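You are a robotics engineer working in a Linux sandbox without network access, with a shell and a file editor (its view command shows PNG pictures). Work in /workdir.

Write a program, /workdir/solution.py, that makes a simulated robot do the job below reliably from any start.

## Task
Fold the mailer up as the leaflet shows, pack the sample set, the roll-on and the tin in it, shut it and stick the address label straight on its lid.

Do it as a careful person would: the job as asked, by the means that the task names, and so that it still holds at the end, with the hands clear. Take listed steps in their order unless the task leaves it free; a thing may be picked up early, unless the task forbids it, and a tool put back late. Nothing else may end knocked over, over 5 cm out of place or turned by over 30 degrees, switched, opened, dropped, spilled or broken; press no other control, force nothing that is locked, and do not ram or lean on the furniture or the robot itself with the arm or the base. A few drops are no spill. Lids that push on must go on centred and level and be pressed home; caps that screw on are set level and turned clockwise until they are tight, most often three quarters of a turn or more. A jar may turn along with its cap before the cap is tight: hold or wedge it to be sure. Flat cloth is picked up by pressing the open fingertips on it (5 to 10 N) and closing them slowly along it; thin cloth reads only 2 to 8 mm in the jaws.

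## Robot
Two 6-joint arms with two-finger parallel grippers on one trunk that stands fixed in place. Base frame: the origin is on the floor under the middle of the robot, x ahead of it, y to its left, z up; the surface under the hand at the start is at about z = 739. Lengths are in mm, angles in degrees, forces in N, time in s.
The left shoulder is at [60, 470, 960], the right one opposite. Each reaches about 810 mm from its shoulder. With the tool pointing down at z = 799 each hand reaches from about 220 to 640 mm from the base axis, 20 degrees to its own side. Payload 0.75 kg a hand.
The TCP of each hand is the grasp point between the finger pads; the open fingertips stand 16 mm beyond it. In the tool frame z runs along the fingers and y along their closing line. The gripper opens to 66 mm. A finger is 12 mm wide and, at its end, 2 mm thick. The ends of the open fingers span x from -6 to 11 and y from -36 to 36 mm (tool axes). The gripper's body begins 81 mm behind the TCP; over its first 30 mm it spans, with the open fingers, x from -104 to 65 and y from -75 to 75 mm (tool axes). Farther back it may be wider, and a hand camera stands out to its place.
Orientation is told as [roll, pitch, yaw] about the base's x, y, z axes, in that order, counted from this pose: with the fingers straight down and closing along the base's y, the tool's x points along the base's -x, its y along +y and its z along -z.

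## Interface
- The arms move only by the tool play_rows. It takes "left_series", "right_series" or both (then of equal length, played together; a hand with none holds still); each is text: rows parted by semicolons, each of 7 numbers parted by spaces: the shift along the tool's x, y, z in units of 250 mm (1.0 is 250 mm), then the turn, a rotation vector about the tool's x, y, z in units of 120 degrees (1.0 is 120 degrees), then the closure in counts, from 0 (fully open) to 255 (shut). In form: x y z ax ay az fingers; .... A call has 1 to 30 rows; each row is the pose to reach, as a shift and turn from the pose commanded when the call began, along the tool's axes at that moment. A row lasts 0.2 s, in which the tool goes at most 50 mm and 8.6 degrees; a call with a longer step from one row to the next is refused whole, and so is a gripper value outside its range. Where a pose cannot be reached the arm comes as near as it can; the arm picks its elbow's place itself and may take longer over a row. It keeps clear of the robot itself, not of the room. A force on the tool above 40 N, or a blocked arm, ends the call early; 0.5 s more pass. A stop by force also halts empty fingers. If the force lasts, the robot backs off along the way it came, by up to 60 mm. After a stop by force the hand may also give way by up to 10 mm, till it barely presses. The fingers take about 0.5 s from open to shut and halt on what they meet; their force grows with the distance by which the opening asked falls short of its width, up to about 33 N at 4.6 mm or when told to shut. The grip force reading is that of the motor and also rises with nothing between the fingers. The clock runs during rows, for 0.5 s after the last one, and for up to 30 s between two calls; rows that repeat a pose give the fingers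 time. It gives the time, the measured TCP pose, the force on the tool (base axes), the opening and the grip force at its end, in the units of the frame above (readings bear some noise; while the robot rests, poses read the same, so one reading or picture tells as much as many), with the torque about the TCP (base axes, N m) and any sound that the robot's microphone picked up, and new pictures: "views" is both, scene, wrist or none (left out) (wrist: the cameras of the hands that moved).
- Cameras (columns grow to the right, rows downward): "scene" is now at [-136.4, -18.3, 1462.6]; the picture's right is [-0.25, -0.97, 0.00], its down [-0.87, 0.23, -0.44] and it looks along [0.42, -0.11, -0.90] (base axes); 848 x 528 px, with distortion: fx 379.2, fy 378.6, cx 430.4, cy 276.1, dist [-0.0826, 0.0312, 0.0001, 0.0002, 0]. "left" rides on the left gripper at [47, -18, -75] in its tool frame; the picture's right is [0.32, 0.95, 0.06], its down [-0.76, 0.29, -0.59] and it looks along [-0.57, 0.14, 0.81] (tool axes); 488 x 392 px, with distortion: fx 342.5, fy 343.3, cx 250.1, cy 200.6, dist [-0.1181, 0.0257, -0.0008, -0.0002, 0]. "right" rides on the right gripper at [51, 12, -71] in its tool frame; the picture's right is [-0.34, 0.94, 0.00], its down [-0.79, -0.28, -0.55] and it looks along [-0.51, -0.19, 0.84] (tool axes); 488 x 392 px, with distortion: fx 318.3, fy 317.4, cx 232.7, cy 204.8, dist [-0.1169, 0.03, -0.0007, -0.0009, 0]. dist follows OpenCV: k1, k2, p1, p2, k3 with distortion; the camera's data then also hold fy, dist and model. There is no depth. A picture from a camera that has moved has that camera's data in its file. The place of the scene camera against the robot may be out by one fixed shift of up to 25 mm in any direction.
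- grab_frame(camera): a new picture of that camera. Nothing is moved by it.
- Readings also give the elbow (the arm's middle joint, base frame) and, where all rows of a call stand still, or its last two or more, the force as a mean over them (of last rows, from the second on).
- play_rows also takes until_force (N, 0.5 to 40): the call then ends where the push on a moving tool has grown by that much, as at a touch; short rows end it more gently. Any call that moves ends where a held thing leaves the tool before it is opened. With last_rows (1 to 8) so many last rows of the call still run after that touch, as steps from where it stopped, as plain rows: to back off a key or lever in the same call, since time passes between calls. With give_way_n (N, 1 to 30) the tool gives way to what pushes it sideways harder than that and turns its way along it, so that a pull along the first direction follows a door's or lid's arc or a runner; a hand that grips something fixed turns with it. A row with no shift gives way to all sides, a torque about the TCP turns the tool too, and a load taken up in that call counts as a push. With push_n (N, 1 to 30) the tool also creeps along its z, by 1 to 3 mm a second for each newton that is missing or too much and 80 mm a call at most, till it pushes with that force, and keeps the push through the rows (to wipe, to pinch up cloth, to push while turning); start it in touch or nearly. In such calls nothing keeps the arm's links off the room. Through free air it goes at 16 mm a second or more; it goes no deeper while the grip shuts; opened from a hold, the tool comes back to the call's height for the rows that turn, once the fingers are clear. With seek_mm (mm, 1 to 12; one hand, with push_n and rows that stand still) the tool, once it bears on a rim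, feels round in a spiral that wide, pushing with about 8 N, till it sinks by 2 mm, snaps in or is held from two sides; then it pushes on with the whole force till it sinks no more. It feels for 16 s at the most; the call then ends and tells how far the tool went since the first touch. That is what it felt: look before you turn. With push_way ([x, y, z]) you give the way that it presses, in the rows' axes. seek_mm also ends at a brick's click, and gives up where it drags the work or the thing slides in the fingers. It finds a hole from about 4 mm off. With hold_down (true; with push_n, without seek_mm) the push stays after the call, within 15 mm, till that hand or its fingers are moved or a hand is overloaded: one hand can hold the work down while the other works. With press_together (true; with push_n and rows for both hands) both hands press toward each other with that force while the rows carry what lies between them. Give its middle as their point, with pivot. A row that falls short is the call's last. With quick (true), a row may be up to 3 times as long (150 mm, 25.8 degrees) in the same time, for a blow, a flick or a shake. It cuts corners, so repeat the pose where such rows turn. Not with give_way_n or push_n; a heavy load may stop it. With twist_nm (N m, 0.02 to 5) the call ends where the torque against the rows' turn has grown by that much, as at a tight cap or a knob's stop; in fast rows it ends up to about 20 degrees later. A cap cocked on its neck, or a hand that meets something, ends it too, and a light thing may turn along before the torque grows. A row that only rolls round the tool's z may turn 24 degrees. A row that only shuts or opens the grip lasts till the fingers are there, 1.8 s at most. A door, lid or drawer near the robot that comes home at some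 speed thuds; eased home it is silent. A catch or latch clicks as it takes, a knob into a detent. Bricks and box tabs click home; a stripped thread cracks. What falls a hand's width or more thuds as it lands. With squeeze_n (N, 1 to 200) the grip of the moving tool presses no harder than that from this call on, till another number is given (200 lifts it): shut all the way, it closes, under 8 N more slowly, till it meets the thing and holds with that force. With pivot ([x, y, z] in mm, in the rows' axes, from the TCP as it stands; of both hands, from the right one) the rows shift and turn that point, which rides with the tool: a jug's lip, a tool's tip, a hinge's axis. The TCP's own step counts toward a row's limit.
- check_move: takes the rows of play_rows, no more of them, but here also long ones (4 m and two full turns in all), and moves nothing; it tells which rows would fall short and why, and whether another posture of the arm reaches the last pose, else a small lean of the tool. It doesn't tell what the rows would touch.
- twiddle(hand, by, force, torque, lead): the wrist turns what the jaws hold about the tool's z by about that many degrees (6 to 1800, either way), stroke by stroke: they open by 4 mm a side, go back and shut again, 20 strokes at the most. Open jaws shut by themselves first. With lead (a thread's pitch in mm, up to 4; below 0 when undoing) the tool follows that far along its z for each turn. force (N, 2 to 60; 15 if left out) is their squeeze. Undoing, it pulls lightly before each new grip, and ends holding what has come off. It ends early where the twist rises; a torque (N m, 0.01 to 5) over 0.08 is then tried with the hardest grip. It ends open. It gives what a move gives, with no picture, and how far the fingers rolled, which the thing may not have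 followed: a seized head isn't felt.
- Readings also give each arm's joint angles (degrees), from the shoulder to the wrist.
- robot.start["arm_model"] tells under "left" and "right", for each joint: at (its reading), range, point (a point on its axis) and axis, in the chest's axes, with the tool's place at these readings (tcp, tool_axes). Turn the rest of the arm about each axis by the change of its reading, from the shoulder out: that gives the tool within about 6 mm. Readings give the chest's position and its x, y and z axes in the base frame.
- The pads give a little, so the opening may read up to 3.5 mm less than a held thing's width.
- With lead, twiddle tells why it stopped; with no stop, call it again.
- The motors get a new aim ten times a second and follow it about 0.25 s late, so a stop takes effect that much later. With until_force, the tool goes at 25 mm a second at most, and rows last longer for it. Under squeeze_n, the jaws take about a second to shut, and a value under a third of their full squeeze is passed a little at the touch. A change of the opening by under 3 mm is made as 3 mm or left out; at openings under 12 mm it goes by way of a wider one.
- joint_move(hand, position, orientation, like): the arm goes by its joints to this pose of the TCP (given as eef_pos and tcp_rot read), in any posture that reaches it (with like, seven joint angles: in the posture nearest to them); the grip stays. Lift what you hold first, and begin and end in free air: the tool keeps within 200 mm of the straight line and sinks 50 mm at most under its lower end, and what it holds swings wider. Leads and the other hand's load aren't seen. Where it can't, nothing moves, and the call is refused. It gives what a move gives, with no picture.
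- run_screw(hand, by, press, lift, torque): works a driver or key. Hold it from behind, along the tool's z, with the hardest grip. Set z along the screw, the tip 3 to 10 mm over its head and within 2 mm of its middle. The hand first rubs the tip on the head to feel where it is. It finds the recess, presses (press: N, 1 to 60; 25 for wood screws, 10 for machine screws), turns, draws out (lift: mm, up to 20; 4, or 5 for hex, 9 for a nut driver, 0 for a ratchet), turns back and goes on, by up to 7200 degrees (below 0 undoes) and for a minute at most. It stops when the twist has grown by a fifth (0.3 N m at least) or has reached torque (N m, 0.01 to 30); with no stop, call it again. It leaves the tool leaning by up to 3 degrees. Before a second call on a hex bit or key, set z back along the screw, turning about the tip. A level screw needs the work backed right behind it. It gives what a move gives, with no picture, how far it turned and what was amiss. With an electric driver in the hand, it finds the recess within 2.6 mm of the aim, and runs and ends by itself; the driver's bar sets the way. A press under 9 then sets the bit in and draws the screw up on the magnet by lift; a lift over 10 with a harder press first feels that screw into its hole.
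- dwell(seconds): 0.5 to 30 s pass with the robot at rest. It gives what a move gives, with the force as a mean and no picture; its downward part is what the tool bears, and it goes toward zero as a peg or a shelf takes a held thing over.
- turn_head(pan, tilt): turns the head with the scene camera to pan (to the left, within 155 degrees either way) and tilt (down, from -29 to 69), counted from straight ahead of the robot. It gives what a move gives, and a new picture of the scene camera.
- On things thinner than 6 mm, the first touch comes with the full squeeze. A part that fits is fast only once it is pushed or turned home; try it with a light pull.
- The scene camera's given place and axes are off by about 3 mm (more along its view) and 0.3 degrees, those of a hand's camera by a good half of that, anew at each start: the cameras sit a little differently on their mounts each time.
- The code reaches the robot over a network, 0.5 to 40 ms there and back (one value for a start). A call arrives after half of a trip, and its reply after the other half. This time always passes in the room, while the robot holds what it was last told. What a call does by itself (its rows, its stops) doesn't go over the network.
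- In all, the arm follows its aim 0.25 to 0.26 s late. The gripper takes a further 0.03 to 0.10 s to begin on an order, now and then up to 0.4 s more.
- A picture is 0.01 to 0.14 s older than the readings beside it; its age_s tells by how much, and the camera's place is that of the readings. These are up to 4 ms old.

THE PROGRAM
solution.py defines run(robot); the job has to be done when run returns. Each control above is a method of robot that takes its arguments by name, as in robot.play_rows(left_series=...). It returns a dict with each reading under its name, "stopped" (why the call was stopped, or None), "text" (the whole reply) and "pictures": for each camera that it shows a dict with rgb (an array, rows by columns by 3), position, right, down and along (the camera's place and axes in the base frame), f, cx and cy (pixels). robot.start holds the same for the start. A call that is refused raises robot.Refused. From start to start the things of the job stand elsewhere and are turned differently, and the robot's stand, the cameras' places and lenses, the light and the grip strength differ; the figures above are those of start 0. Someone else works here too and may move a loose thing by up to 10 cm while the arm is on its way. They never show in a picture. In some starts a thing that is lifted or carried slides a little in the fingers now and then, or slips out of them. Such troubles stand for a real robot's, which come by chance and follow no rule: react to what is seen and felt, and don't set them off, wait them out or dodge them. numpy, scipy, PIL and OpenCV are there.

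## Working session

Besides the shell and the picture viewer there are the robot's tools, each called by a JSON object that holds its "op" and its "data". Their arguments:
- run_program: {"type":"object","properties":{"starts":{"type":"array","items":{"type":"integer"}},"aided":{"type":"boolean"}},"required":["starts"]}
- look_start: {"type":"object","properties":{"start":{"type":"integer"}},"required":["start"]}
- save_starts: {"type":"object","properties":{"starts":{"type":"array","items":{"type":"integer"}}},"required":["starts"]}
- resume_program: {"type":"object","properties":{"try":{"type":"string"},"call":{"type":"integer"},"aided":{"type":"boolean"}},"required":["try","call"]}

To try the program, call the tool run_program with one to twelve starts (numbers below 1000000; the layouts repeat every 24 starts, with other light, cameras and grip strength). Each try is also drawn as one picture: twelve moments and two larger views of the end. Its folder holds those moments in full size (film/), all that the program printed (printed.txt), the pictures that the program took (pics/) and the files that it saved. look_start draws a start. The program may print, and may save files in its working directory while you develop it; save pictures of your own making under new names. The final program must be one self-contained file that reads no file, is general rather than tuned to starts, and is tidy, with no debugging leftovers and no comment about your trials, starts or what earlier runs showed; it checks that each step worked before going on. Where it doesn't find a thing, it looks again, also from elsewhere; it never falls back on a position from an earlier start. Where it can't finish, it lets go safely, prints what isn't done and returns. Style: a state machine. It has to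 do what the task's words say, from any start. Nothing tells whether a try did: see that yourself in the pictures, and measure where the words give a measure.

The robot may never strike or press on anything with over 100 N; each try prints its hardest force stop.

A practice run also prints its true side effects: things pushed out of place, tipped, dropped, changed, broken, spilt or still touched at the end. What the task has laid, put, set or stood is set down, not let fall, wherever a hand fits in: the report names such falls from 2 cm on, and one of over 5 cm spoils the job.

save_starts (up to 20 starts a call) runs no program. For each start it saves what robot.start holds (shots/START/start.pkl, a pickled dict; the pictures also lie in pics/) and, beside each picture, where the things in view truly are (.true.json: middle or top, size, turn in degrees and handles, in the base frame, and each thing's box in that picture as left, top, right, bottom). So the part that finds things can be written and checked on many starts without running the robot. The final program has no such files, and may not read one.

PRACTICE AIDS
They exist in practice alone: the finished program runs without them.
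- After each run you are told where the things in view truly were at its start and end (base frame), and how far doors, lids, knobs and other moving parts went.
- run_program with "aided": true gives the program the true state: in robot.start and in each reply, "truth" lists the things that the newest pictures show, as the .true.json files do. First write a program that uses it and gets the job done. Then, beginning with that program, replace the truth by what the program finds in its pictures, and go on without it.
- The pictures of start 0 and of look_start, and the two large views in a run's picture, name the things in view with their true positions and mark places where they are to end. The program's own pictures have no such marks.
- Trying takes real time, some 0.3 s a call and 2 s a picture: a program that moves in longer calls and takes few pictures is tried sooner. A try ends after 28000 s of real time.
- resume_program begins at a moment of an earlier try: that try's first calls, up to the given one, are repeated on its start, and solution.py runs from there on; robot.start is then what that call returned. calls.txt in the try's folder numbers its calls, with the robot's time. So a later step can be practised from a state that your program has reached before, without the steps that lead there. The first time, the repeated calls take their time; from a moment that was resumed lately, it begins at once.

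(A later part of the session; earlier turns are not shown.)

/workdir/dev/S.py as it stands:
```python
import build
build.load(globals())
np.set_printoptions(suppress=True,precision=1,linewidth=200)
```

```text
truly, parts that move: mailer right back ear turns from 90 (shut) to 0 (open) degrees: 0 at the start, 0 to 149.3 on the way, 89.5 at the end; mailer right outer wall turns from 90 (shut) to 0 (open) degrees: -0 at the start, -0.1 to 90.4 on the way, 89.6 at the end; mailer right wall top turns from 90 (shut) to 0 (open) degrees: 0 at the start, 0 to 98.1 on the way, 92.5 at the end; mailer right inner wall turns from 90 (shut) to 0 (open) degrees: 0 at the start, 0 to 110.4 on the way, 86.9 at the end; mailer left inner wall turns from 90 (shut) to 0 (open) degrees: 0 at the start, 0 to 110.2 on the way, 86 at the end; mailer back wall turns from 90 (shut) to 0 (open) degrees: -0 at the start, -0 to 91.1 on the way, 91 at the end; mailer right lid wing turns from 90 (shut) to 0 (open) degrees: 0 at the start, -0.7 to 157.3 on the way, 89.2 at the end; mailer left wall top turns from 90 (shut) to 0 (open) degrees: 0 at the start, 0 to 98.1 on the way, 93.4 at the end
PACK: the move was stopped: stopped in row 4 (left hand): the held thing left the tool; the commanded pose is now the measured one
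SHUT: the lid stands at 80 degrees

start 15: the program ran to its end; ended at 1139 s after 690 calls; force stops 0; side effects: none; picture: runs/068_start15/film.png
truly, at the start (base frame, mm): mailer middle [322.0, -56.0, 737.0], turned -117.0 degrees; sample set middle [465.0, 225.0, 744.0], turned -149.0 degrees; mailer inside top [326.0, -58.0, 739.0], turned -117.0 degrees; roll-on middle [560.0, 79.0, 744.0], turned -27.0 degrees; tin middle [247.0, 152.0, 744.0], turned -179.0 degrees; address label middle [426.0, -448.0, 811.0], turned -66.0 degrees; mailer right back ear middle [349.0, -207.0, 737.0], turned to 0.0 degrees (shut 90.0, open 0.0); mailer right lid wing middle [437.0, -243.0, 737.0], turned to 0.0 degrees (shut 90.0, open 0.0); mailer left front ear middle [295.0, 94.0, 737.0], turned to -0.0 degrees (shut 90.0, open 0.0); mailer left wall top middle [402.0, 97.0, 737.0], turned to 0.0 degrees (shut 90.0, open 0.0); mailer left outer wall middle [384.0, 63.0, 737.0], turned to -0.0 degrees (shut 90.0, open 0.0); mailer left inner wall middle [419.0, 131.0, 737.0], turned to 0.0 degrees (shut 90.0, open 0.0); mailer right outer wall middle [261.0, -175.0, 737.0], turned to -0.0 degrees (shut 90.0, open 0.0); mailer back wall middle [406.0, -100.0, 737.0], turned to -0.0 degrees (shut 90.0, open 0.0); mailer lid middle [489.0, -142.0, 737.0], turned to -0.0 degrees (shut 90.0, open 0.0); mailer right wall top middle [243.0, -210.0, 737.0], turned to 0.0 degrees (shut 90.0, open 0.0)
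truly, at the end (base frame, mm): address label middle [382.0, -34.0, 808.0], turned -91.0 degrees; mailer right wall top middle [378.0, -115.0, 808.0], turned to 92.9 degrees (shut 90.0, open 0.0); mailer left wall top middle [381.0, 75.0, 808.0], turned to 93.2 degrees (shut 90.0, open 0.0); label feeder middle [466.0, -431.0, 773.0], turned -66.0 degrees; mailer right outer wall middle [378.0, -119.0, 773.0], turned to 89.6 degrees (shut 90.0, open 0.0); mailer left outer wall middle [381.0, 78.0, 773.0], turned to 89.6 degrees (shut 90.0, open 0.0); mailer right inner wall middle [378.0, -111.0, 773.0], turned to 86.5 degrees (shut 90.0, open 0.0); mailer left inner wall middle [381.0, 71.0, 773.0], turned to 86.3 degrees (shut 90.0, open 0.0); mailer lid middle [380.0, -20.0, 806.0], turned to 91.4 degrees (shut 90.0, open 0.0); mailer front wall middle [320.0, -19.0, 773.0], turned to 89.4 degrees (shut 90.0, open 0.0); mailer tuck flap middle [323.0, -19.0, 772.0], turned to 88.2 degrees (shut 90.0, open 0.0); mailer back wall middle [438.0, -21.0, 773.0], turned to 90.9 degrees (shut 90.0, open 0.0)
truly, parts that move: mailer right back ear turns from 90 (shut) to 0 (open) degrees: 0 at the start, 0 to 146.7 on the way, 89.5 at the end; mailer right lid wing turns from 90 (shut) to 0 (open) degrees: 0 at the start, -0.1 to 155.7 on the way, 92.6 at the end; mailer left front ear turns from 90 (shut) to 0 (open) degrees: -0 at the start, -27.2 to 142.4 on the way, 89.5 at the end; mailer left wall top turns from 90 (shut) to 0 (open) degrees: 0 at the start, 0 to 95.7 on the way, 93.2 at the end; mailer left outer wall turns from 90 (shut) to 0 (open) degrees: -0 at the start, -0 to 90.4 on the way, 89.6 at the end; mailer left inner wall turns from 90 (shut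) to 0 (open) degrees: 0 at the start, 0 to 110.8 on the way, 86.3 at the end; mailer right outer wall turns from 90 (shut) to 0 (open) degrees: -0 at the start, -0.1 to 90.3 on the way, 89.6 at the end; mailer back wall turns from 90 (shut) to 0 (open) degrees: -0 at the start, -0 to 91.2 on the way, 90.9 at the end
FOLD_RIGHT_EARS: the back wall stands at 80 degrees

start 16: the program ran to its end; ended at 1063 s after 645 calls; force stops 0; side effects: none; picture: runs/068_start16/film.png
truly, at the start (base frame, mm): mailer middle [317.0, -72.0, 734.0], turned -73.0 degrees; sample set middle [406.0, 211.0, 741.0], turned -106.0 degrees; mailer inside top [321.0, -71.0, 736.0], turned -73.0 degrees; roll-on middle [578.0, 145.0, 741.0], turned 128.0 degrees; tin middle [317.0, 199.0, 741.0], turned 128.0 degrees; address label middle [409.0, -429.0, 808.0], turned -112.0 degrees; mailer left back ear middle [371.0, 71.0, 734.0], turned to 0.0 degrees (shut 90.0, open 0.0); mailer left lid wing middle [463.0, 91.0, 734.0], turned to 0.0 degrees (shut 90.0, open 0.0); mailer left inner wall middle [255.0, 130.0, 734.0], turned to 0.0 degrees (shut 90.0, open 0.0); mailer right outer wall middle [356.0, -200.0, 734.0], turned to -0.0 degrees (shut 90.0, open 0.0); mailer left wall top middle [266.0, 93.0, 734.0], turned to 0.0 degrees (shut 90.0, open 0.0); mailer right wall top middle [367.0, -238.0, 734.0], turned to 0.0 degrees (shut 90.0, open 0.0); mailer right inner wall middle [378.0, -274.0, 734.0], turned to 0.0 degrees (shut 90.0, open 0.0); mailer left outer wall middle [278.0, 56.0, 734.0], turned to -0.0 degrees (shut 90.0, open 0.0); mailer right back ear middle [441.0, -161.0, 734.0], turned to 0.0 degrees (shut 90.0, open 0.0); mailer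 right front ear middle [263.0, -215.0, 734.0], turned to -0.0 degrees (shut 90.0, open 0.0)
truly, at the end (base frame, mm): address label middle [375.0, -34.0, 805.0], turned -90.0 degrees; mailer left wall top middle [373.0, 75.0, 805.0], turned to 93.5 degrees (shut 90.0, open 0.0); mailer right wall top middle [372.0, -115.0, 805.0], turned to 93.1 degrees (shut 90.0, open 0.0); label feeder middle [449.0, -445.0, 770.0], turned -112.0 degrees; mailer left outer wall middle [373.0, 78.0, 770.0], turned to 89.6 degrees (shut 90.0, open 0.0); mailer right outer wall middle [372.0, -119.0, 770.0], turned to 89.6 degrees (shut 90.0, open 0.0); mailer right lid wing middle [373.0, -108.0, 776.0], turned to 89.2 degrees (shut 90.0, open 0.0); mailer left inner wall middle [373.0, 71.0, 770.0], turned to 85.9 degrees (shut 90.0, open 0.0); mailer right inner wall middle [372.0, -112.0, 770.0], turned to 86.3 degrees (shut 90.0, open 0.0); mailer lid middle [373.0, -20.0, 803.0], turned to 91.3 degrees (shut 90.0, open 0.0); mailer front wall middle [313.0, -20.0, 769.0], turned to 89.3 degrees (shut 90.0, open 0.0); mailer tuck flap middle [316.0, -20.0, 768.0], turned to 88.3 degrees (shut 90.0, open 0.0); mailer back wall middle [431.0, -21.0, 770.0], turned to 91.0 degrees (shut 90.0, open 0.0)
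truly, parts that move: mailer left back ear turns from 90 (shut) to 0 (open) degrees: 0 at the start, 0 to 147.7 on the way, 89.6 at the end; mailer left lid wing turns from 90 (shut) to 0 (open) degrees: 0 at the start, 0 to 156.7 on the way, 93.1 at the end; mailer left inner wall turns from 90 (shut) to 0 (open) degrees: 0 at the start, 0 to 109.9 on the way, 85.9 at the end; mailer right outer wall turns from 90 (shut) to 0 (open) degrees: -0 at the start, -0.1 to 90.3 on the way, 89.6 at the end; mailer left wall top turns from 90 (shut) to 0 (open) degrees: 0 at the start, 0 to 94.8 on the way, 93.5 at the end; mailer right wall top turns from 90 (shut) to 0 (open) degrees: 0 at the start, 0 to 98.3 on the way, 93.1 at the end; mailer right inner wall turns from 90 (shut) to 0 (open) degrees: 0 at the start, 0 to 110.4 on the way, 86.3 at the end; mailer left outer wall turns from 90 (shut) to 0 (open) degrees: -0 at the start, -0.1 to 90.2 on the way, 89.6 at the end

start 17: the program ran to its end; ended at 1127 s after 683 calls; force stops 0; side effects: none; picture: runs/068_start17/film.png
truly, at the start (base frame, mm): mailer middle [252.0, -78.0, 739.0], turned -86.0 degrees; sample set middle [627.0, 187.0, 745.0], turned -166.0 degrees; mailer inside top [256.0, -78.0, 740.0], turned -86.0 degrees; roll-on middle [432.0, 226.0, 746.0], turned -8.0 degrees; tin middle [294.0, 200.0, 745.0], turned 13.0 degrees; address label middle [459.0, -435.0, 813.0], turned -71.0 degrees; mailer back wall middle [346.0, -71.0, 739.0], turned to -0.0 degrees (shut 90.0, open 0.0); mailer right back ear middle [353.0, -193.0, 739.0], turned to 0.0 degrees (shut 90.0, open 0.0); mailer lid middle [439.0, -65.0, 739.0], turned to -0.0 degrees (shut 90.0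, open 0.0); mailer right outer wall middle [261.0, -212.0, 739.0], turned to -0.0 degrees (shut 90.0, open 0.0); mailer right lid wing middle [447.0, -178.0, 739.0], turned to 0.0 degrees (shut 90.0, open 0.0); mailer left wall top middle [239.0, 94.0, 739.0], turned to 0.0 degrees (shut 90.0, open 0.0); mailer left outer wall middle [242.0, 56.0, 739.0], turned to -0.0 degrees (shut 90.0, open 0.0); mailer right wall top middle [264.0, -251.0, 739.0], turned to 0.0 degrees (shut 90.0, open 0.0); mailer left inner wall middle [237.0, 132.0, 739.0], turned to 0.0 degrees (shut 90.0, open 0.0); mailer left back ear middle [336.0, 50.0, 739.0], turned to 0.0 degrees (shut 90.0, open 0.0)
truly, at the end (base frame, mm): address label middle [373.0, -36.0, 810.0], turned -90.0 degrees; mailer left wall top middle [370.0, 73.0, 810.0], turned to 93.2 degrees (shut 90.0, open 0.0); mailer right wall top middle [368.0, -117.0, 810.0], turned to 93.5 degrees (shut 90.0, open 0.0); mailer left outer wall middle [370.0, 77.0, 775.0], turned to 89.6 degrees (shut 90.0, open 0.0); mailer right outer wall middle [368.0, -121.0, 775.0], turned to 89.6 degrees (shut 90.0, open 0.0); mailer left inner wall middle [370.0, 69.0, 775.0], turned to 86.2 degrees (shut 90.0, open 0.0); mailer right inner wall middle [368.0, -113.0, 775.0], turned to 85.9 degrees (shut 90.0, open 0.0); label feeder middle [500.0, -420.0, 775.0], turned -71.0 degrees; mailer lid middle [369.0, -22.0, 808.0], turned to 91.5 degrees (shut 90.0, open 0.0); mailer front wall middle [309.0, -21.0, 774.0], turned to 89.3 degrees (shut 90.0, open 0.0); mailer tuck flap middle [312.0, -21.0, 773.0], turned to 88.1 degrees (shut 90.0, open 0.0); mailer back wall middle [427.0, -23.0, 775.0], turned to 90.8 degrees (shut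 90.0, open 0.0)
truly, parts that move: mailer back wall turns from 90 (shut) to 0 (open) degrees: -0 at the start, -0 to 91.5 on the way, 90.8 at the end; mailer right back ear turns from 90 (shut) to 0 (open) degrees: 0 at the start, 0 to 145.9 on the way, 89.5 at the end; mailer lid turns from 90 (shut) to 0 (open) degrees: -0 at the start, -1.6 to 91.5 on the way, 91.5 at the end; mailer right outer wall turns from 90 (shut) to 0 (open) degrees: -0 at the start, -0.1 to 90.3 on the way, 89.6 at the end; mailer right lid wing turns from 90 (shut) to 0 (open) degrees: 0 at the start, 0 to 154.7 on the way, 91.9 at the end; mailer left wall top turns from 90 (shut) to 0 (open) degrees: 0 at the start, 0 to 98.3 on the way, 93.2 at the end; mailer left outer wall turns from 90 (shut) to 0 (open) degrees: -0 at the start, -0.1 to 90.3 on the way, 89.6 at the end; mailer right wall top turns from 90 (shut) to 0 (open) degrees: 0 at the start, 0 to 94.9 on the way, 93.5 at the end
ROLL_RIGHT_SIDE: the right outer wall stands at 0 degrees
SMOOTH_LABEL: the label is not straight

start 18: the program ran to its end; ended at 1153 s after 691 calls; force stops 0; side effects: none; picture: runs/068_start18/film.png
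truly, at the start (base frame, mm): mailer middle [303.0, -140.0, 733.0], turned -97.0 degrees; sample set middle [260.0, 209.0, 739.0], turned 2.0 degrees; mailer inside top [307.0, -140.0, 734.0], turned -97.0 degrees; roll-on middle [506.0, 103.0, 739.0], turned -170.0 degrees; tin middle [576.0, 49.0, 740.0], turned -155.0 degrees; address label middle [441.0, -405.0, 806.0], turned -99.0 degrees; mailer right back ear middle [382.0, -271.0, 733.0], turned to 0.0 degrees (shut 90.0, open 0.0); label feeder middle [484.0, -412.0, 769.0], turned -99.0 degrees; mailer right outer wall middle [288.0, -273.0, 733.0], turned to -0.0 degrees (shut 90.0, open 0.0); mailer right wall top middle [283.0, -312.0, 733.0], turned to 0.0 degrees (shut 90.0, open 0.0); mailer right lid wing middle [476.0, -274.0, 733.0], turned to 0.0 degrees (shut 90.0, open 0.0); mailer right inner wall middle [279.0, -349.0, 733.0], turned to 0.0 degrees (shut 90.0, open 0.0); mailer back wall middle [397.0, -151.0, 733.0], turned to -0.0 degrees (shut 90.0, open 0.0); mailer lid middle [489.0, -161.0, 733.0], turned to -0.0 degrees (shut 90.0, open 0.0); mailer left inner wall middle [327.0, 70.0, 733.0], turned to 0.0 degrees (shut 90.0, open 0.0); mailer left wall top middle [323.0, 32.0, 733.0], turned to 0.0 degrees (shut 90.0, open 0.0)
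truly, at the end (base frame, mm): address label middle [382.0, -34.0, 803.0], turned -90.0 degrees; mailer left wall top middle [379.0, 78.0, 803.0], turned to 94.2 degrees (shut 90.0, open 0.0); mailer right wall top middle [379.0, -113.0, 804.0], turned to 93.2 degrees (shut 90.0, open 0.0); label feeder middle [484.0, -412.0, 769.0], turned -99.0 degrees; mailer left outer wall middle [379.0, 81.0, 768.0], turned to 89.6 degrees (shut 90.0, open 0.0); mailer right outer wall middle [379.0, -116.0, 768.0], turned to 89.6 degrees (shut 90.0, open 0.0); mailer left inner wall middle [379.0, 74.0, 768.0], turned to 85.2 degrees (shut 90.0, open 0.0); mailer right inner wall middle [379.0, -109.0, 768.0], turned to 86.2 degrees (shut 90.0, open 0.0); mailer lid middle [379.0, -17.0, 801.0], turned to 91.3 degrees (shut 90.0, open 0.0); mailer front wall middle [320.0, -17.0, 768.0], turned to 89.3 degrees (shut 90.0, open 0.0); mailer tuck flap middle [323.0, -17.0, 767.0], turned to 88.4 degrees (shut 90.0, open 0.0); mailer back wall middle [437.0, -18.0, 768.0], turned to 91.0 degrees (shut 90.0, open 0.0)
truly, parts that move: mailer right back ear turns from 90 (shut) to 0 (open) degrees: 0 at the start, 0 to 146.9 on the way, 89.5 at the end; mailer right outer wall turns from 90 (shut) to 0 (open) degrees: -0 at the start, -0 to 90.3 on the way, 89.6 at the end; mailer right wall top turns from 90 (shut) to 0 (open) degrees: 0 at the start, 0 to 97.6 on the way, 93.2 at the end; mailer right lid wing turns from 90 (shut) to 0 (open) degrees: 0 at the start, 0 to 154.6 on the way, 91.7 at the end; mailer right inner wall turns from 90 (shut) to 0 (open) degrees: 0 at the start, 0 to 109.8 on the way, 86.2 at the end; mailer back wall turns from 90 (shut) to 0 (open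) degrees: -0 at the start, -0 to 91.3 on the way, 91 at the end; mailer lid turns from 90 (shut) to 0 (open) degrees: -0 at the start, -1.5 to 91.3 on the way, 91.3 at the end; mailer left inner wall turns from 90 (shut) to 0 (open) degrees: 0 at the start, 0 to 105.5 on the way, 85.2 at the end
PACK: the sample set is not between the fingers
PACK: the sample set does not lie where it was

start 19: the program ran to its end; ended at 1010 s after 661 calls; force stops 0; side effects: none; picture: runs/068_start19/film.png
truly, at the start (base frame, mm): mailer middle [346.0, -114.0, 732.0], turned -117.0 degrees; sample set middle [604.0, 60.0, 738.0], turned -135.0 degrees; mailer inside top [350.0, -116.0, 733.0], turned -117.0 degrees; roll-on middle [496.0, 172.0, 738.0], turned -173.0 degrees; tin middle [321.0, 146.0, 739.0], turned -8.0 degrees; address label middle [455.0, -422.0, 806.0], turned -88.0 degrees; mailer right back ear middle [375.0, -264.0, 732.0], turned to 0.0 degrees (shut 90.0, open 0.0); mailer right outer wall middle [286.0, -233.0, 732.0], turned to -0.0 degrees (shut 90.0, open 0.0); mailer right wall top middle [269.0, -268.0, 732.0], turned to 0.0 degrees (shut 90.0, open 0.0); mailer left front ear middle [318.0, 37.0, 732.0], turned to -0.0 degrees (shut 90.0, open 0.0); mailer right lid wing middle [463.0, -299.0, 732.0], turned to 0.0 degrees (shut 90.0, open 0.0); mailer back wall middle [431.0, -156.0, 732.0], turned to -0.0 degrees (shut 90.0, open 0.0); mailer right inner wall middle [251.0, -302.0, 732.0], turned to 0.0 degrees (shut 90.0, open 0.0); mailer left wall top middle [424.0, 41.0, 732.0], turned to 0.0 degrees (shut 90.0, open 0.0); mailer left outer wall middle [407.0, 6.0, 732.0], turned to -0.0 degrees (shut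 90.0, open 0.0); mailer left inner wall middle [441.0, 75.0, 732.0], turned to 0.0 degrees (shut 90.0, open 0.0)
truly, at the end (base frame, mm): mailer middle [381.0, -15.0, 732.0], turned -90.0 degrees; sample set middle [604.0, 60.0, 738.0], turned -135.0 degrees; mailer inside top [385.0, -15.0, 733.0], turned -90.0 degrees; roll-on middle [381.0, -73.0, 741.0], turned 0.0 degrees; tin middle [383.0, 36.0, 742.0], turned 12.0 degrees; address label middle [455.0, -422.0, 806.0], turned -88.0 degrees; mailer left lid wing middle [441.0, 99.0, 861.0], turned to 0.9 degrees (shut 90.0, open 0.0); mailer right lid wing middle [442.0, -128.0, 860.0], turned to 0.4 degrees (shut 90.0, open 0.0); mailer left wall top middle [381.0, 81.0, 803.0], turned to 93.4 degrees (shut 90.0, open 0.0); mailer right wall top middle [381.0, -110.0, 803.0], turned to 93.9 degrees (shut 90.0, open 0.0); mailer left outer wall middle [381.0, 84.0, 768.0], turned to 89.6 degrees (shut 90.0, open 0.0); mailer right outer wall middle [381.0, -113.0, 768.0], turned to 89.6 degrees (shut 90.0, open 0.0); mailer left inner wall middle [381.0, 77.0, 768.0], turned to 86.0 degrees (shut 90.0, open 0.0); mailer right inner wall middle [381.0, -106.0, 768.0], turned to 85.5 degrees (shut 90.0, open 0.0); label feeder middle [498.0, -420.0, 768.0], turned -88.0 degrees; mailer tuck flap middle [444.0, -15.0, 950.0], turned to -0.0 degrees (shut 90.0, open 0.0)
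truly, parts that move: mailer right back ear turns from 90 (shut) to 0 (open) degrees: 0 at the start, 0 to 146.2 on the way, 89.5 at the end; mailer right outer wall turns from 90 (shut) to 0 (open) degrees: -0 at the start, -0.1 to 90.1 on the way, 89.6 at the end; mailer right wall top turns from 90 (shut) to 0 (open) degrees: 0 at the start, 0 to 98.7 on the way, 93.9 at the end; mailer left front ear turns from 90 (shut) to 0 (open) degrees: -0 at the start, -24.8 to 141.9 on the way, 89.5 at the end; mailer right lid wing turns from 90 (shut) to 0 (open) degrees: 0 at the start, -1.5 to 0.5 on the way, 0.4 at the end; mailer back wall turns from 90 (shut) to 0 (open) degrees: -0 at the start, -0 to 91.1 on the way, 89.4 at the end; mailer right inner wall turns from 90 (shut) to 0 (open) degrees: 0 at the start, 0 to 110 on the way, 85.5 at the end; mailer left wall top turns from 90 (shut) to 0 (open) degrees: 0 at the start, 0 to 94.4 on the way, 93.4 at the end
PACK: the sample set is not seen
PACK: the sample set is not seen
PACK: the sample set is not seen
PACK: the sample set is not seen
PACK: the sample set is not seen
PACK: the sample set is not seen
Not done: packing the goods, shutting the lid, sticking the label on

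start 20: the program ran to its end; ended at 1040 s after 626 calls; force stops 0; side effects: none; picture: runs/068_start20/film.png
truly, at the start (base frame, mm): mailer middle [324.0, 13.0, 734.0], turned -99.0 degrees; sample set middle [486.0, 205.0, 740.0], turned 2.0 degrees; mailer inside top [328.0, 12.0, 735.0], turned -99.0 degrees; roll-on middle [560.0, 312.0, 740.0], turned -145.0 degrees; tin middle [403.0, 326.0, 741.0], turned 43.0 degrees; address label middle [514.0, -347.0, 807.0], turned -65.0 degrees; mailer left inner wall middle [356.0, 221.0, 734.0], turned to 0.0 degrees (shut 90.0, open 0.0); mailer left wall top middle [351.0, 183.0, 734.0], turned to 0.0 degrees (shut 90.0, open 0.0); mailer left outer wall middle [344.0, 145.0, 734.0], turned to -0.0 degrees (shut 90.0, open 0.0); mailer left front ear middle [250.0, 147.0, 734.0], turned to -0.0 degrees (shut 90.0, open 0.0); mailer left back ear middle [434.0, 118.0, 734.0], turned to 0.0 degrees (shut 90.0, open 0.0); mailer right outer wall middle [303.0, -120.0, 734.0], turned to -0.0 degrees (shut 90.0, open 0.0); mailer right front ear middle [213.0, -93.0, 734.0], turned to -0.0 degrees (shut 90.0, open 0.0); mailer right wall top middle [297.0, -158.0, 734.0], turned to 0.0 degrees (shut 90.0, open 0.0); mailer right inner wall middle [291.0, -196.0, 734.0], turned to 0.0 degrees (shut 90.0, open 0.0); mailer front wall middle [230.0, 27.0, 734.0], turned to 0.0 degrees (shut 90.0, open 0.0)
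truly, at the end (base frame, mm): address label middle [379.0, -31.0, 804.0], turned -89.0 degrees; mailer right wall top middle [376.0, -112.0, 804.0], turned to 93.2 degrees (shut 90.0, open 0.0); mailer left wall top middle [373.0, 78.0, 804.0], turned to 93.2 degrees (shut 90.0, open 0.0); mailer right outer wall middle [376.0, -115.0, 769.0], turned to 89.6 degrees (shut 90.0, open 0.0); mailer left outer wall middle [372.0, 82.0, 769.0], turned to 89.6 degrees (shut 90.0, open 0.0); mailer right inner wall middle [376.0, -108.0, 769.0], turned to 86.3 degrees (shut 90.0, open 0.0); mailer left inner wall middle [373.0, 75.0, 769.0], turned to 86.3 degrees (shut 90.0, open 0.0); label feeder middle [552.0, -329.0, 770.0], turned -65.0 degrees; mailer lid middle [375.0, -17.0, 802.0], turned to 91.3 degrees (shut 90.0, open 0.0); mailer front wall middle [315.0, -18.0, 769.0], turned to 89.3 degrees (shut 90.0, open 0.0); mailer tuck flap middle [318.0, -18.0, 768.0], turned to 88.4 degrees (shut 90.0, open 0.0); mailer back wall middle [433.0, -16.0, 769.0], turned to 91.0 degrees (shut 90.0, open 0.0); face cloth middle [380.0, -618.0, 758.0], its own corners [[351.0, -560.0, 737.0], [413.0, -656.0, 739.0], [448.0, -719.0, 737.0], [417.0, -571.0, 768.0]], 23% lying open
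truly, parts that move: mailer left inner wall turns from 90 (shut) to 0 (open) degrees: 0 at the start, 0 to 110 on the way, 86.3 at the end; mailer left wall top turns from 90 (shut) to 0 (open) degrees: 0 at the start, 0 to 94.1 on the way, 93.2 at the end; mailer left outer wall turns from 90 (shut) to 0 (open) degrees: -0 at the start, -0 to 90.4 on the way, 89.6 at the end; mailer left front ear turns from 90 (shut) to 0 (open) degrees: -0 at the start, -24.8 to 143.3 on the way, 89.5 at the end; mailer left back ear turns from 90 (shut) to 0 (open) degrees: 0 at the start, 0 to 144.9 on the way, 89.5 at the end; mailer right outer wall turns from 90 (shut) to 0 (open) degrees: -0 at the start, -0.1 to 90.4 on the way, 89.6 at the end; mailer right front ear turns from 90 (shut) to 0 (open) degrees: -0 at the start, -24.8 to 145.3 on the way, 89.5 at the end; mailer right wall top turns from 90 (shut) to 0 (open) degrees: 0 at the start, 0 to 94.2 on the way, 93.2 at the end

start 21: the program ran to its end; ended at 1085 s after 642 calls; force stops 0; side effects: none; picture: runs/068_start21/film.png
truly, at the start (base frame, mm): mailer middle [322.0, -170.0, 740.0], turned -99.0 degrees; sample set middle [589.0, 85.0, 747.0], turned 108.0 degrees; mailer inside top [326.0, -170.0, 742.0], turned -99.0 degrees; roll-on middle [468.0, 109.0, 746.0], turned -95.0 degrees; tin middle [276.0, 142.0, 747.0], turned 172.0 degrees; address label middle [422.0, -415.0, 814.0], turned -96.0 degrees; mailer right back ear middle [395.0, -304.0, 740.0], turned to 0.0 degrees (shut 90.0, open 0.0); mailer right outer wall middle [301.0, -302.0, 740.0], turned to -0.0 degrees (shut 90.0, open 0.0); mailer right wall top middle [295.0, -341.0, 740.0], turned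 to 0.0 degrees (shut 90.0, open 0.0); mailer left inner wall middle [354.0, 39.0, 740.0], turned to 0.0 degrees (shut 90.0, open 0.0); label feeder middle [465.0, -420.0, 776.0], turned -96.0 degrees; mailer left wall top middle [349.0, 1.0, 740.0], turned to 0.0 degrees (shut 90.0, open 0.0); mailer back wall middle [416.0, -184.0, 740.0], turned to -0.0 degrees (shut 90.0, open 0.0); mailer right inner wall middle [290.0, -378.0, 740.0], turned to 0.0 degrees (shut 90.0, open 0.0); mailer right lid wing middle [490.0, -311.0, 740.0], turned to 0.0 degrees (shut 90.0, open 0.0); mailer left outer wall middle [343.0, -37.0, 740.0], turned to -0.0 degrees (shut 90.0, open 0.0)
truly, at the end (base frame, mm): address label middle [369.0, -34.0, 811.0], turned -91.0 degrees; mailer left wall top middle [366.0, 76.0, 811.0], turned to 93.8 degrees (shut 90.0, open 0.0); mailer right wall top middle [365.0, -114.0, 811.0], turned to 93.4 degrees (shut 90.0, open 0.0); label feeder middle [465.0, -420.0, 776.0], turned -96.0 degrees; mailer left outer wall middle [366.0, 79.0, 776.0], turned to 89.6 degrees (shut 90.0, open 0.0); mailer right outer wall middle [365.0, -118.0, 776.0], turned to 89.6 degrees (shut 90.0, open 0.0); mailer left inner wall middle [366.0, 72.0, 776.0], turned to 85.7 degrees (shut 90.0, open 0.0); mailer right inner wall middle [365.0, -111.0, 776.0], turned to 86.1 degrees (shut 90.0, open 0.0); mailer lid middle [366.0, -19.0, 809.0], turned to 91.3 degrees (shut 90.0, open 0.0); mailer front wall middle [306.0, -19.0, 775.0], turned to 89.3 degrees (shut 90.0, open 0.0); mailer tuck flap middle [309.0, -19.0, 774.0], turned to 88.3 degrees (shut 90.0, open 0.0); mailer back wall middle [424.0, -20.0, 776.0], turned to 91.0 degrees (shut 90.0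, open 0.0); mailer leaflet middle [738.0, -127.0, 871.0], turned -93.0 degrees
truly, parts that move: mailer right back ear turns from 90 (shut) to 0 (open) degrees: 0 at the start, 0 to 145.1 on the way, 89.5 at the end; mailer right outer wall turns from 90 (shut) to 0 (open) degrees: -0 at the start, -0 to 90.3 on the way, 89.6 at the end; mailer right wall top turns from 90 (shut) to 0 (open) degrees: 0 at the start, 0 to 98.2 on the way, 93.4 at the end; mailer left inner wall turns from 90 (shut) to 0 (open) degrees: 0 at the start, 0 to 109.8 on the way, 85.7 at the end; mailer left wall top turns from 90 (shut) to 0 (open) degrees: 0 at the start, 0 to 94.8 on the way, 93.8 at the end; mailer back wall turns from 90 (shut) to 0 (open) degrees: -0 at the start, -0 to 91.1 on the way, 91 at the end; mailer right inner wall turns from 90 (shut) to 0 (open) degrees: 0 at the start, 0 to 110.1 on the way, 86.1 at the end; mailer right lid wing turns from 90 (shut) to 0 (open) degrees: 0 at the start, 0 to 155 on the way, 92.2 at the end

start 22: the program ran to its end; ended at 1159 s after 707 calls; force stops 0; side effects: none; picture: runs/068_start22/film.png
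truly, at the start (base frame, mm): mailer middle [292.0, -130.0, 738.0], turned -93.0 degrees; sample set middle [494.0, 97.0, 745.0], turned -177.0 degrees; mailer inside top [296.0, -130.0, 740.0], turned -93.0 degrees; roll-on middle [424.0, 225.0, 744.0], turned -76.0 degrees; tin middle [305.0, 229.0, 745.0], turned 114.0 degrees; address label middle [377.0, -394.0, 812.0], turned -74.0 degrees; label feeder middle [419.0, -382.0, 774.0], turned -74.0 degrees; mailer right back ear middle [378.0, -257.0, 738.0], turned to 0.0 degrees (shut 90.0, open 0.0); mailer right lid wing middle [473.0, -254.0, 738.0], turned to 0.0 degrees (shut 90.0, open 0.0); mailer left inner wall middle [305.0, 81.0, 738.0], turned to 0.0 degrees (shut 90.0, open 0.0); mailer left wall top middle [303.0, 43.0, 738.0], turned to 0.0 degrees (shut 90.0, open 0.0); mailer right outer wall middle [284.0, -264.0, 738.0], turned to -0.0 degrees (shut 90.0, open 0.0); mailer right wall top middle [282.0, -303.0, 738.0], turned to 0.0 degrees (shut 90.0, open 0.0); mailer left outer wall middle [300.0, 4.0, 738.0], turned to -0.0 degrees (shut 90.0, open 0.0); mailer right inner wall middle [280.0, -341.0, 738.0], turned to 0.0 degrees (shut 90.0, open 0.0); mailer back wall middle [387.0, -136.0, 738.0], turned to -0.0 degrees (shut 90.0, open 0.0)
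truly, at the end (base frame, mm): mailer middle [370.0, -24.0, 738.0], turned -92.0 degrees; sample set middle [376.0, 18.0, 748.0], turned -2.0 degrees; mailer inside top [374.0, -24.0, 740.0], turned -92.0 degrees; roll-on middle [372.0, -23.0, 747.0], turned 178.0 degrees; tin middle [372.0, -75.0, 748.0], turned 133.0 degrees; address label middle [377.0, -394.0, 812.0], turned -74.0 degrees; label feeder middle [419.0, -382.0, 774.0], turned -74.0 degrees; mailer right wall top middle [367.0, -119.0, 809.0], turned to 93.6 degrees (shut 90.0, open 0.0); mailer left wall top middle [372.0, 72.0, 809.0], turned to 93.1 degrees (shut 90.0, open 0.0); mailer right outer wall middle [367.0, -122.0, 774.0], turned to 89.6 degrees (shut 90.0, open 0.0); mailer right lid wing middle [369.0, -110.0, 780.0], turned to 91.2 degrees (shut 90.0, open 0.0); mailer right front ear middle [334.0, -118.0, 773.0], turned to 89.5 degrees (shut 90.0, open 0.0); mailer left outer wall middle [372.0, 75.0, 774.0], turned to 89.6 degrees (shut 90.0, open 0.0); mailer right inner wall middle [367.0, -115.0, 774.0], turned to 85.8 degrees (shut 90.0, open 0.0); mailer right back ear middle [399.0, -120.0, 772.0], turned to 89.5 degrees (shut 90.0, open 0.0); mailer left lid wing middle [373.0, 63.0, 780.0], turned to 91.7 degrees (shut 90.0, open 0.0)
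truly, parts that move: mailer right back ear turns from 90 (shut) to 0 (open) degrees: 0 at the start, 0 to 148.5 on the way, 89.5 at the end; mailer right lid wing turns from 90 (shut) to 0 (open) degrees: 0 at the start, 0 to 154 on the way, 91.2 at the end; mailer left inner wall turns from 90 (shut) to 0 (open) degrees: 0 at the start, 0 to 110.2 on the way, 86.3 at the end; mailer left wall top turns from 90 (shut) to 0 (open) degrees: 0 at the start, 0 to 94.8 on the way, 93.1 at the end; mailer right outer wall turns from 90 (shut) to 0 (open) degrees: -0 at the start, -0.1 to 90.1 on the way, 89.6 at the end; mailer right wall top turns from 90 (shut) to 0 (open) degrees: 0 at the start, 0 to 98.1 on the way, 93.6 at the end; mailer left outer wall turns from 90 (shut) to 0 (open) degrees: -0 at the start, -0.1 to 90.4 on the way, 89.6 at the end; mailer right inner wall turns from 90 (shut) to 0 (open) degrees: 0 at the start, 0 to 106.9 on the way, 85.8 at the end
ROLL_LEFT_SIDE: the left outer wall stands at -0 degrees
PEEL_LABEL: the right arm has no posture for [ 336. -405.   82.]
PEEL_LABEL: the right arm has no posture for [ 336. -405.   82.]
PEEL_LABEL: the right arm has no posture for [ 336. -405.   82.]
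PEEL_LABEL: the right arm has no posture for [ 336. -405.   82.]
PEEL_LABEL: the right arm has no posture for [ 336. -405.   82.]
PEEL_LABEL: the right arm has no posture for [ 336. -405.   82.]
Not done: sticking the label on

start 23: the program ran to its end; ended at 1108 s after 670 calls; force stops 0; side effects: none; picture: runs/068_start23/film.png
truly, at the start (base frame, mm): mailer middle [289.0, -9.0, 748.0], turned -84.0 degrees; sample set middle [504.0, 277.0, 754.0], turned 110.0 degrees; mailer inside top [293.0, -8.0, 749.0], turned -84.0 degrees; roll-on middle [500.0, 366.0, 754.0], turned 172.0 degrees; tin middle [353.0, 318.0, 754.0], turned 2.0 degrees; address label middle [404.0, -322.0, 821.0], turned -105.0 degrees; mailer right outer wall middle [302.0, -142.0, 748.0], turned to -0.0 degrees (shut 90.0, open 0.0); mailer front wall middle [195.0, -18.0, 748.0], turned to 0.0 degrees (shut 90.0, open 0.0); mailer right front ear middle [208.0, -139.0, 748.0], turned to -0.0 degrees (shut 90.0, open 0.0); mailer left lid wing middle [464.0, 123.0, 748.0], turned to 0.0 degrees (shut 90.0, open 0.0); mailer back wall middle [383.0, 1.0, 748.0], turned to -0.0 degrees (shut 90.0, open 0.0); mailer left inner wall middle [268.0, 202.0, 748.0], turned to 0.0 degrees (shut 90.0, open 0.0); mailer right wall top middle [306.0, -181.0, 748.0], turned to 0.0 degrees (shut 90.0, open 0.0); mailer right back ear middle [394.0, -120.0, 748.0], turned to 0.0 degrees (shut 90.0, open 0.0); mailer left back ear middle [369.0, 122.0, 748.0], turned to 0.0 degrees (shut 90.0, open 0.0); mailer left wall top middle [272.0, 163.0, 748.0], turned to 0.0 degrees (shut 90.0, open 0.0)
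truly, at the end (base frame, mm): address label middle [381.0, -33.0, 818.0], turned -91.0 degrees; label feeder middle [445.0, -334.0, 784.0], turned -105.0 degrees; mailer right wall top middle [378.0, -113.0, 819.0], turned to 93.3 degrees (shut 90.0, open 0.0); mailer left wall top middle [378.0, 77.0, 819.0], turned to 93.3 degrees (shut 90.0, open 0.0); mailer right outer wall middle [378.0, -117.0, 783.0], turned to 89.6 degrees (shut 90.0, open 0.0); mailer left outer wall middle [378.0, 80.0, 783.0], turned to 89.6 degrees (shut 90.0, open 0.0); mailer right inner wall middle [378.0, -110.0, 783.0], turned to 86.1 degrees (shut 90.0, open 0.0); mailer left inner wall middle [378.0, 73.0, 783.0], turned to 86.2 degrees (shut 90.0, open 0.0); mailer lid middle [378.0, -18.0, 816.0], turned to 91.3 degrees (shut 90.0, open 0.0); mailer front wall middle [319.0, -18.0, 783.0], turned to 89.3 degrees (shut 90.0, open 0.0); mailer tuck flap middle [322.0, -18.0, 782.0], turned to 88.4 degrees (shut 90.0, open 0.0); mailer back wall middle [436.0, -18.0, 783.0], turned to 91.0 degrees (shut 90.0, open 0.0); face cloth middle [378.0, -584.0, 772.0], its own corners [[350.0, -526.0, 751.0], [410.0, -623.0, 754.0], [443.0, -687.0, 751.0], [416.0, -539.0, 782.0]], 23% lying open
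truly, parts that move: mailer right outer wall turns from 90 (shut) to 0 (open) degrees: -0 at the start, -0 to 90.4 on the way, 89.6 at the end; mailer front wall turns from 90 (shut) to 0 (open) degrees: 0 at the start, 0 to 147.1 on the way, 89.3 at the end; mailer right front ear turns from 90 (shut) to 0 (open) degrees: -0 at the start, -25 to 146 on the way, 89.5 at the end; mailer left lid wing turns from 90 (shut) to 0 (open) degrees: 0 at the start, 0 to 157.2 on the way, 92.7 at the end; mailer back wall turns from 90 (shut) to 0 (open) degrees: -0 at the start, -0 to 91.4 on the way, 91 at the end; mailer left inner wall turns from 90 (shut) to 0 (open) degrees: 0 at the start, 0 to 109.9 on the way, 86.2 at the end; mailer right wall top turns from 90 (shut) to 0 (open) degrees: 0 at the start, 0 to 98.3 on the way, 93.3 at the end; mailer right back ear turns from 90 (shut) to 0 (open) degrees: 0 at the start, 0 to 152.5 on the way, 89.5 at the end
```

```bash
cd /workdir; cp solution.py dev/solution_068.py
cd runs/068_start19; ls pics/*.png | sed 's/pics\///' | tr '\n' ' ' | tail -c 1700; cat /workdir/dev/mont.py; cat /workdir/dev/t30.py; cat /workdir/dev/viz.py
```

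```text
ene.png 297_left.png 298_scene.png 306_scene.png 307_scene.png 311_right.png 312_scene.png 318_right.png 319_scene.png 324_right.png 325_scene.png 331_right.png 332_scene.png 335_scene.png 336_scene.png 339_scene.png 343_right.png 344_scene.png 353_right.png 354_scene.png 364_scene.png 378_right.png 379_scene.png 384_right.png 385_scene.png 394_left.png 395_scene.png 401_left.png 402_scene.png 407_left.png 408_scene.png 414_left.png 415_scene.png 420_left.png 421_scene.png 430_left.png 431_scene.png 439_scene.png 452_left.png 453_scene.png 455_scene.png 459_scene.png 460_scene.png 464_left.png 482_left.png 483_scene.png 485_left.png 488_scene.png 489_scene.png 493_left.png 511_left.png 512_scene.png 514_left.png 517_scene.png 518_scene.png 529_left.png 532_scene.png 534_scene.png 536_left.png 538_scene.png 540_left.png 542_scene.png 544_left.png 546_scene.png 548_left.png 552_scene.png 553_scene.png 557_left.png 560_scene.png 562_scene.png 564_left.png 566_scene.png 568_left.png 570_scene.png 572_left.png 574_scene.png 576_left.png 580_scene.png 581_scene.png 585_left.png 588_scene.png 590_scene.png 592_left.png 594_scene.png 596_left.png 598_scene.png 600_left.png 602_scene.png 604_left.png 608_scene.png 609_scene.png 613_left.png 616_scene.png 618_scene.png 620_left.png 622_scene.png 624_left.png 626_scene.png 628_left.png 630_scene.png 632_left.png 636_scene.png 637_scene.png 641_left.png 644_scene.png 646_scene.png 648_left.png 650_scene.png 652_left.png 654_scene.png 656_left.png 658_scene.png 660_left.png 664_scene.png 665_scene.png 669_left.png 672_scene.png 674_scene.png 676_left.png 678_scene.png 680_left.png 682_scene.png 684_left.png 686_scene.png 688_left.png import sys, cv2, numpy as np, os
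# usage: mont.py cols width files...
cols=int(sys.argv[1]); w=int(sys.argv[2]); ims=[]
for f in sys.argv[3:]:
    crop=None
    if '@' in f: f,c=f.split('@'); crop=[int(x) for x in c.split(',')]
    a=cv2.imread(f)
    if crop is None and os.environ.get('CROP') and a.shape[1]>700: crop=[int(x) for x in os.environ['CROP'].split(',')]
    if crop: a=a[crop[1]:crop[3],crop[0]:crop[2]]
    a=cv2.resize(a,(w,int(a.shape[0]*w/a.shape[1])),interpolation=cv2.INTER_AREA if w<a.shape[1] else cv2.INTER_CUBIC)
    cv2.putText(a,os.path.basename(f)[:-4],(3,14),0,0.5,(0,255,255),1); ims.append(a)
h=max(a.shape[0] for a in ims)
ims=[np.pad(a,((0,h-a.shape[0]),(0,0),(0,0))) for a in ims]
while len(ims)%cols: ims.append(ims[0]*0)
cv2.imwrite('/workdir/pics/m.png',np.vstack([np.hstack(ims[i:i+cols]) for i in range(0,len(ims),cols)]))
from harness import *
import glob
class R: start={}
def load(run,n): return start(R,run,n)
if __name__=='__main__':
  for run in sorted(glob.glob('../runs/05[89]*')):
    try: rig,J=load(run[8:],130)
    except EOFError: continue
    print(run[8:],[a.offsets.round(1) for a in rig.arms.values()])
  rig,J=load('059_start2',326); H=J.folding
  for a in rig.arms.values(): a.offsets=np.zeros(6)
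  for side,pl in (('right',(398,40)),('right',(398,110)),('right',(385,-10)),('left',(385,-10))):
    J.eyes.mailer=J.eyes.mailer.moved(spot(*pl)); s=SIDES[side]
    W=[H.side_finger(side,1,*k) for k in ((260,8,25,0),(225,36,42,0),(135,83,60,35),(86,86,69,58),(86,70,35,20),(90,60,15,10),(90,54,0,10),(90,12,0,10),(90,140,0,10))]; W.append(H.station(side,W[-1]))
    for seed in ((-150,-50,20),(30,50,-160)): qs(rig.arms[side],W,seed)
from S import *
import pickle,json,glob
COL={1:(0,255,0),2:(0,255,255),3:(255,128,0),4:(255,0,255),5:(0,0,255),6:(0,0,255),7:(0,255,255),8:(0,255,0),9:(0,255,0)}
def pic(d):
    P=Picture(d); P.rgb=np.array(d['rgb']); return P
def draw(P,shapes,box=None,sc=3,txt=''):
    if box is None: box=(0,0,*P.rgb.shape[1::-1])
    x0,y0,x1,y1=box; im=cv2.resize(np.pad(P.rgb,((200,200),(200,200),(0,0)))[y0+200:y1+200,x0+200:x1+200,::-1],None,fx=sc,fy=sc,interpolation=cv2.INTER_CUBIC)
    for s in shapes:
        g=Sighting(s,P)
        for p,c in zip(g.px,g.cues): cv2.circle(im,tuple((((p-(x0,y0)+.5)*sc-.5)*8).round().astype(int).tolist()),8,COL[c],-1,cv2.LINE_AA,3)
    cv2.putText(im,txt,(3,14),0,.5,(0,255,255)); return im
def around(P,pt,w,h):
    c=P.project(np.array(pt,float)).round().astype(int); return (c[0]-w//2,c[1]-h//2,c[0]+w//2,c[1]+h//2)
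def sheet(ims,cols):
    h,w=np.max([i.shape[:2] for i in ims],0); ims=[np.pad(i,((0,h-i.shape[0]),(0,w-i.shape[1]),(0,0))) for i in ims]
    while len(ims)%cols: ims.append(ims[0]*0)
    cv2.imwrite('/workdir/pics/m.png',np.vstack([np.hstack(ims[i:i+cols]) for i in range(0,len(ims),cols)]))
def true_mailer(truth,tz):
    m=truth['mailer']; return Mailer(spot(*m['centre'][:2],m['yaw']+90)).folded({n[7:]:t['now'] for n,t in truth.items() if 'now' in t and n[7:] in PANELS})
def kload(run,n,cam='scene'):
    d=pickle.load(open(glob.glob('/workdir/runs/%03d_*/k_%03d_%s.pkl'%(run,n,cam))[0],'rb')); return pic(d['pic']),d
def shot(k):
    st=pickle.load(open(f'/workdir/shots/{k}/start.pkl','rb')); tr={t['name']:t for t in json.load(open(f'/workdir/shots/{k}/pics/000_scene.true.json'))['things']}
    return st,tr,tr['mailer']['centre'][2]-1.5
SHOTS=list(range(12))+list(range(24,36))
def K(run,name):
    d=pickle.load(open(glob.glob('/workdir/runs/%s*/k_%s*'%(run,name.replace('k_','').replace('.pkl','')))[0],'rb')); p=dict(d['pic']); p['rgb']=cv2.imdecode(p['rgb'],1); P=pic(p); P.T=d['T']; P.d=d; return P
def observations(run):
    out=[]
    with open(glob.glob('/workdir/runs/%s*/obs.pkl'%run)[0],'rb') as g:
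        while True:
            try: out.append(dict(pickle.load(g),run=run))
            except EOFError: return out
def OB(run,n):
    o=next(o for o in observations(run) if o['n']==n); return load_obs(o)
def load_obs(o):
    prior=Mailer(*o['prior']); T=Mailer(*o['true']); T=Mailer(spot(*T.place[:2,3],heading(T.place[:3,0])),{n:T.folds[n] if n in o['fresh'] else prior.folds[n] for n in PANELS})
    return [K(o['run'],i) for i in o['ids']],prior,T,o
def view(P,M,txt='',w=400):
    if P.d['cam']=='scene': return draw(P,[M],around(P,apply(M.place,(20,0,50)),240,192),w/240,txt)
    return draw(P,[M],sc=w/488,txt=txt)
```

View /workdir/runs/068_start19/film.png

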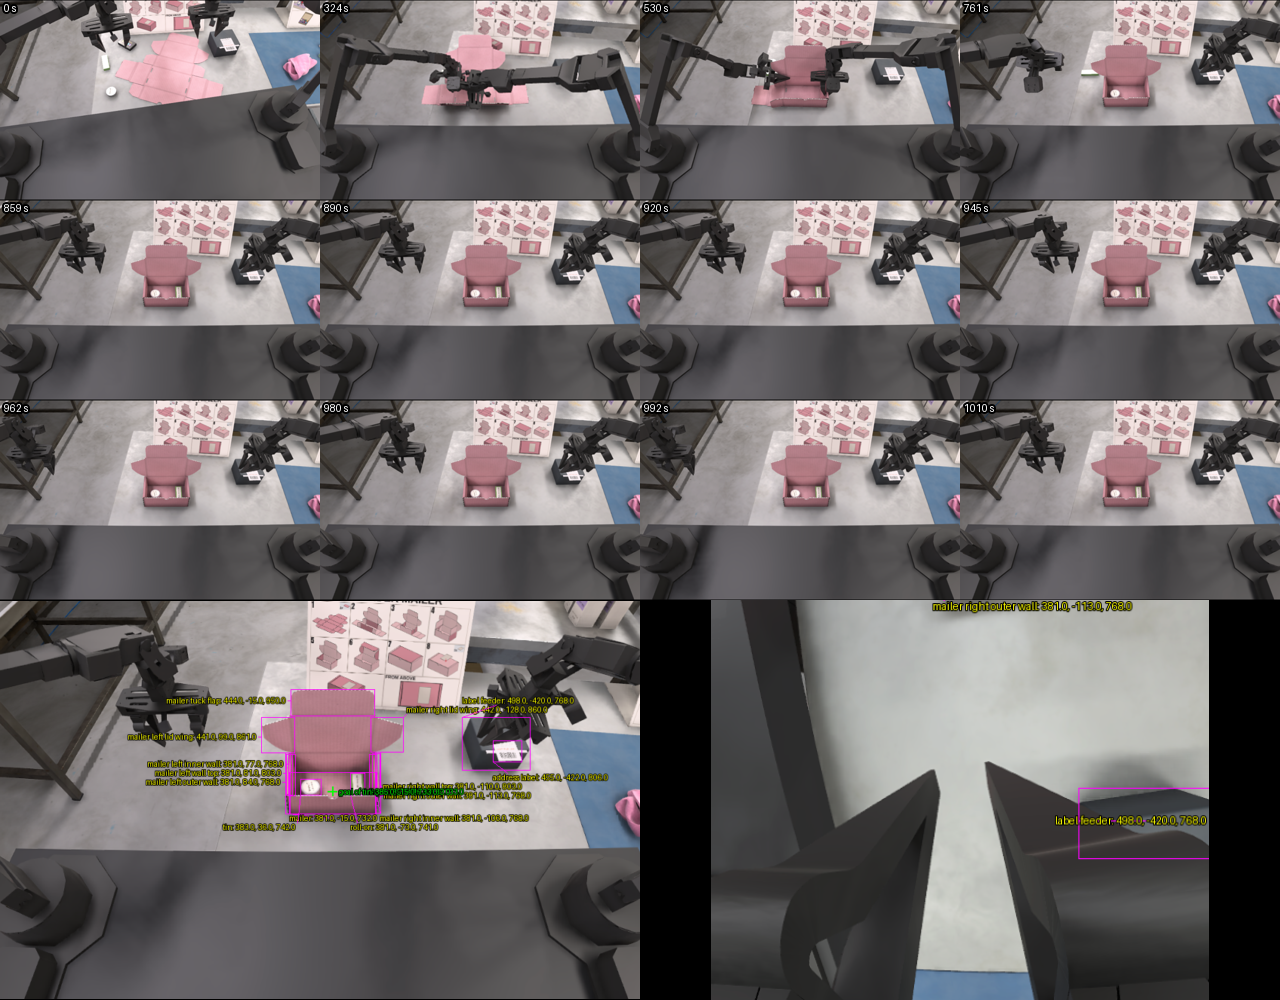

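```bash
cd /workdir/runs/068_start19/pics; python3 /workdir/dev/mont.py 3 400 529_left.png 536_left.png 540_left.png 544_left.png 548_left.png ../film.png@280,760,500,830
```

```text
(no output)
```

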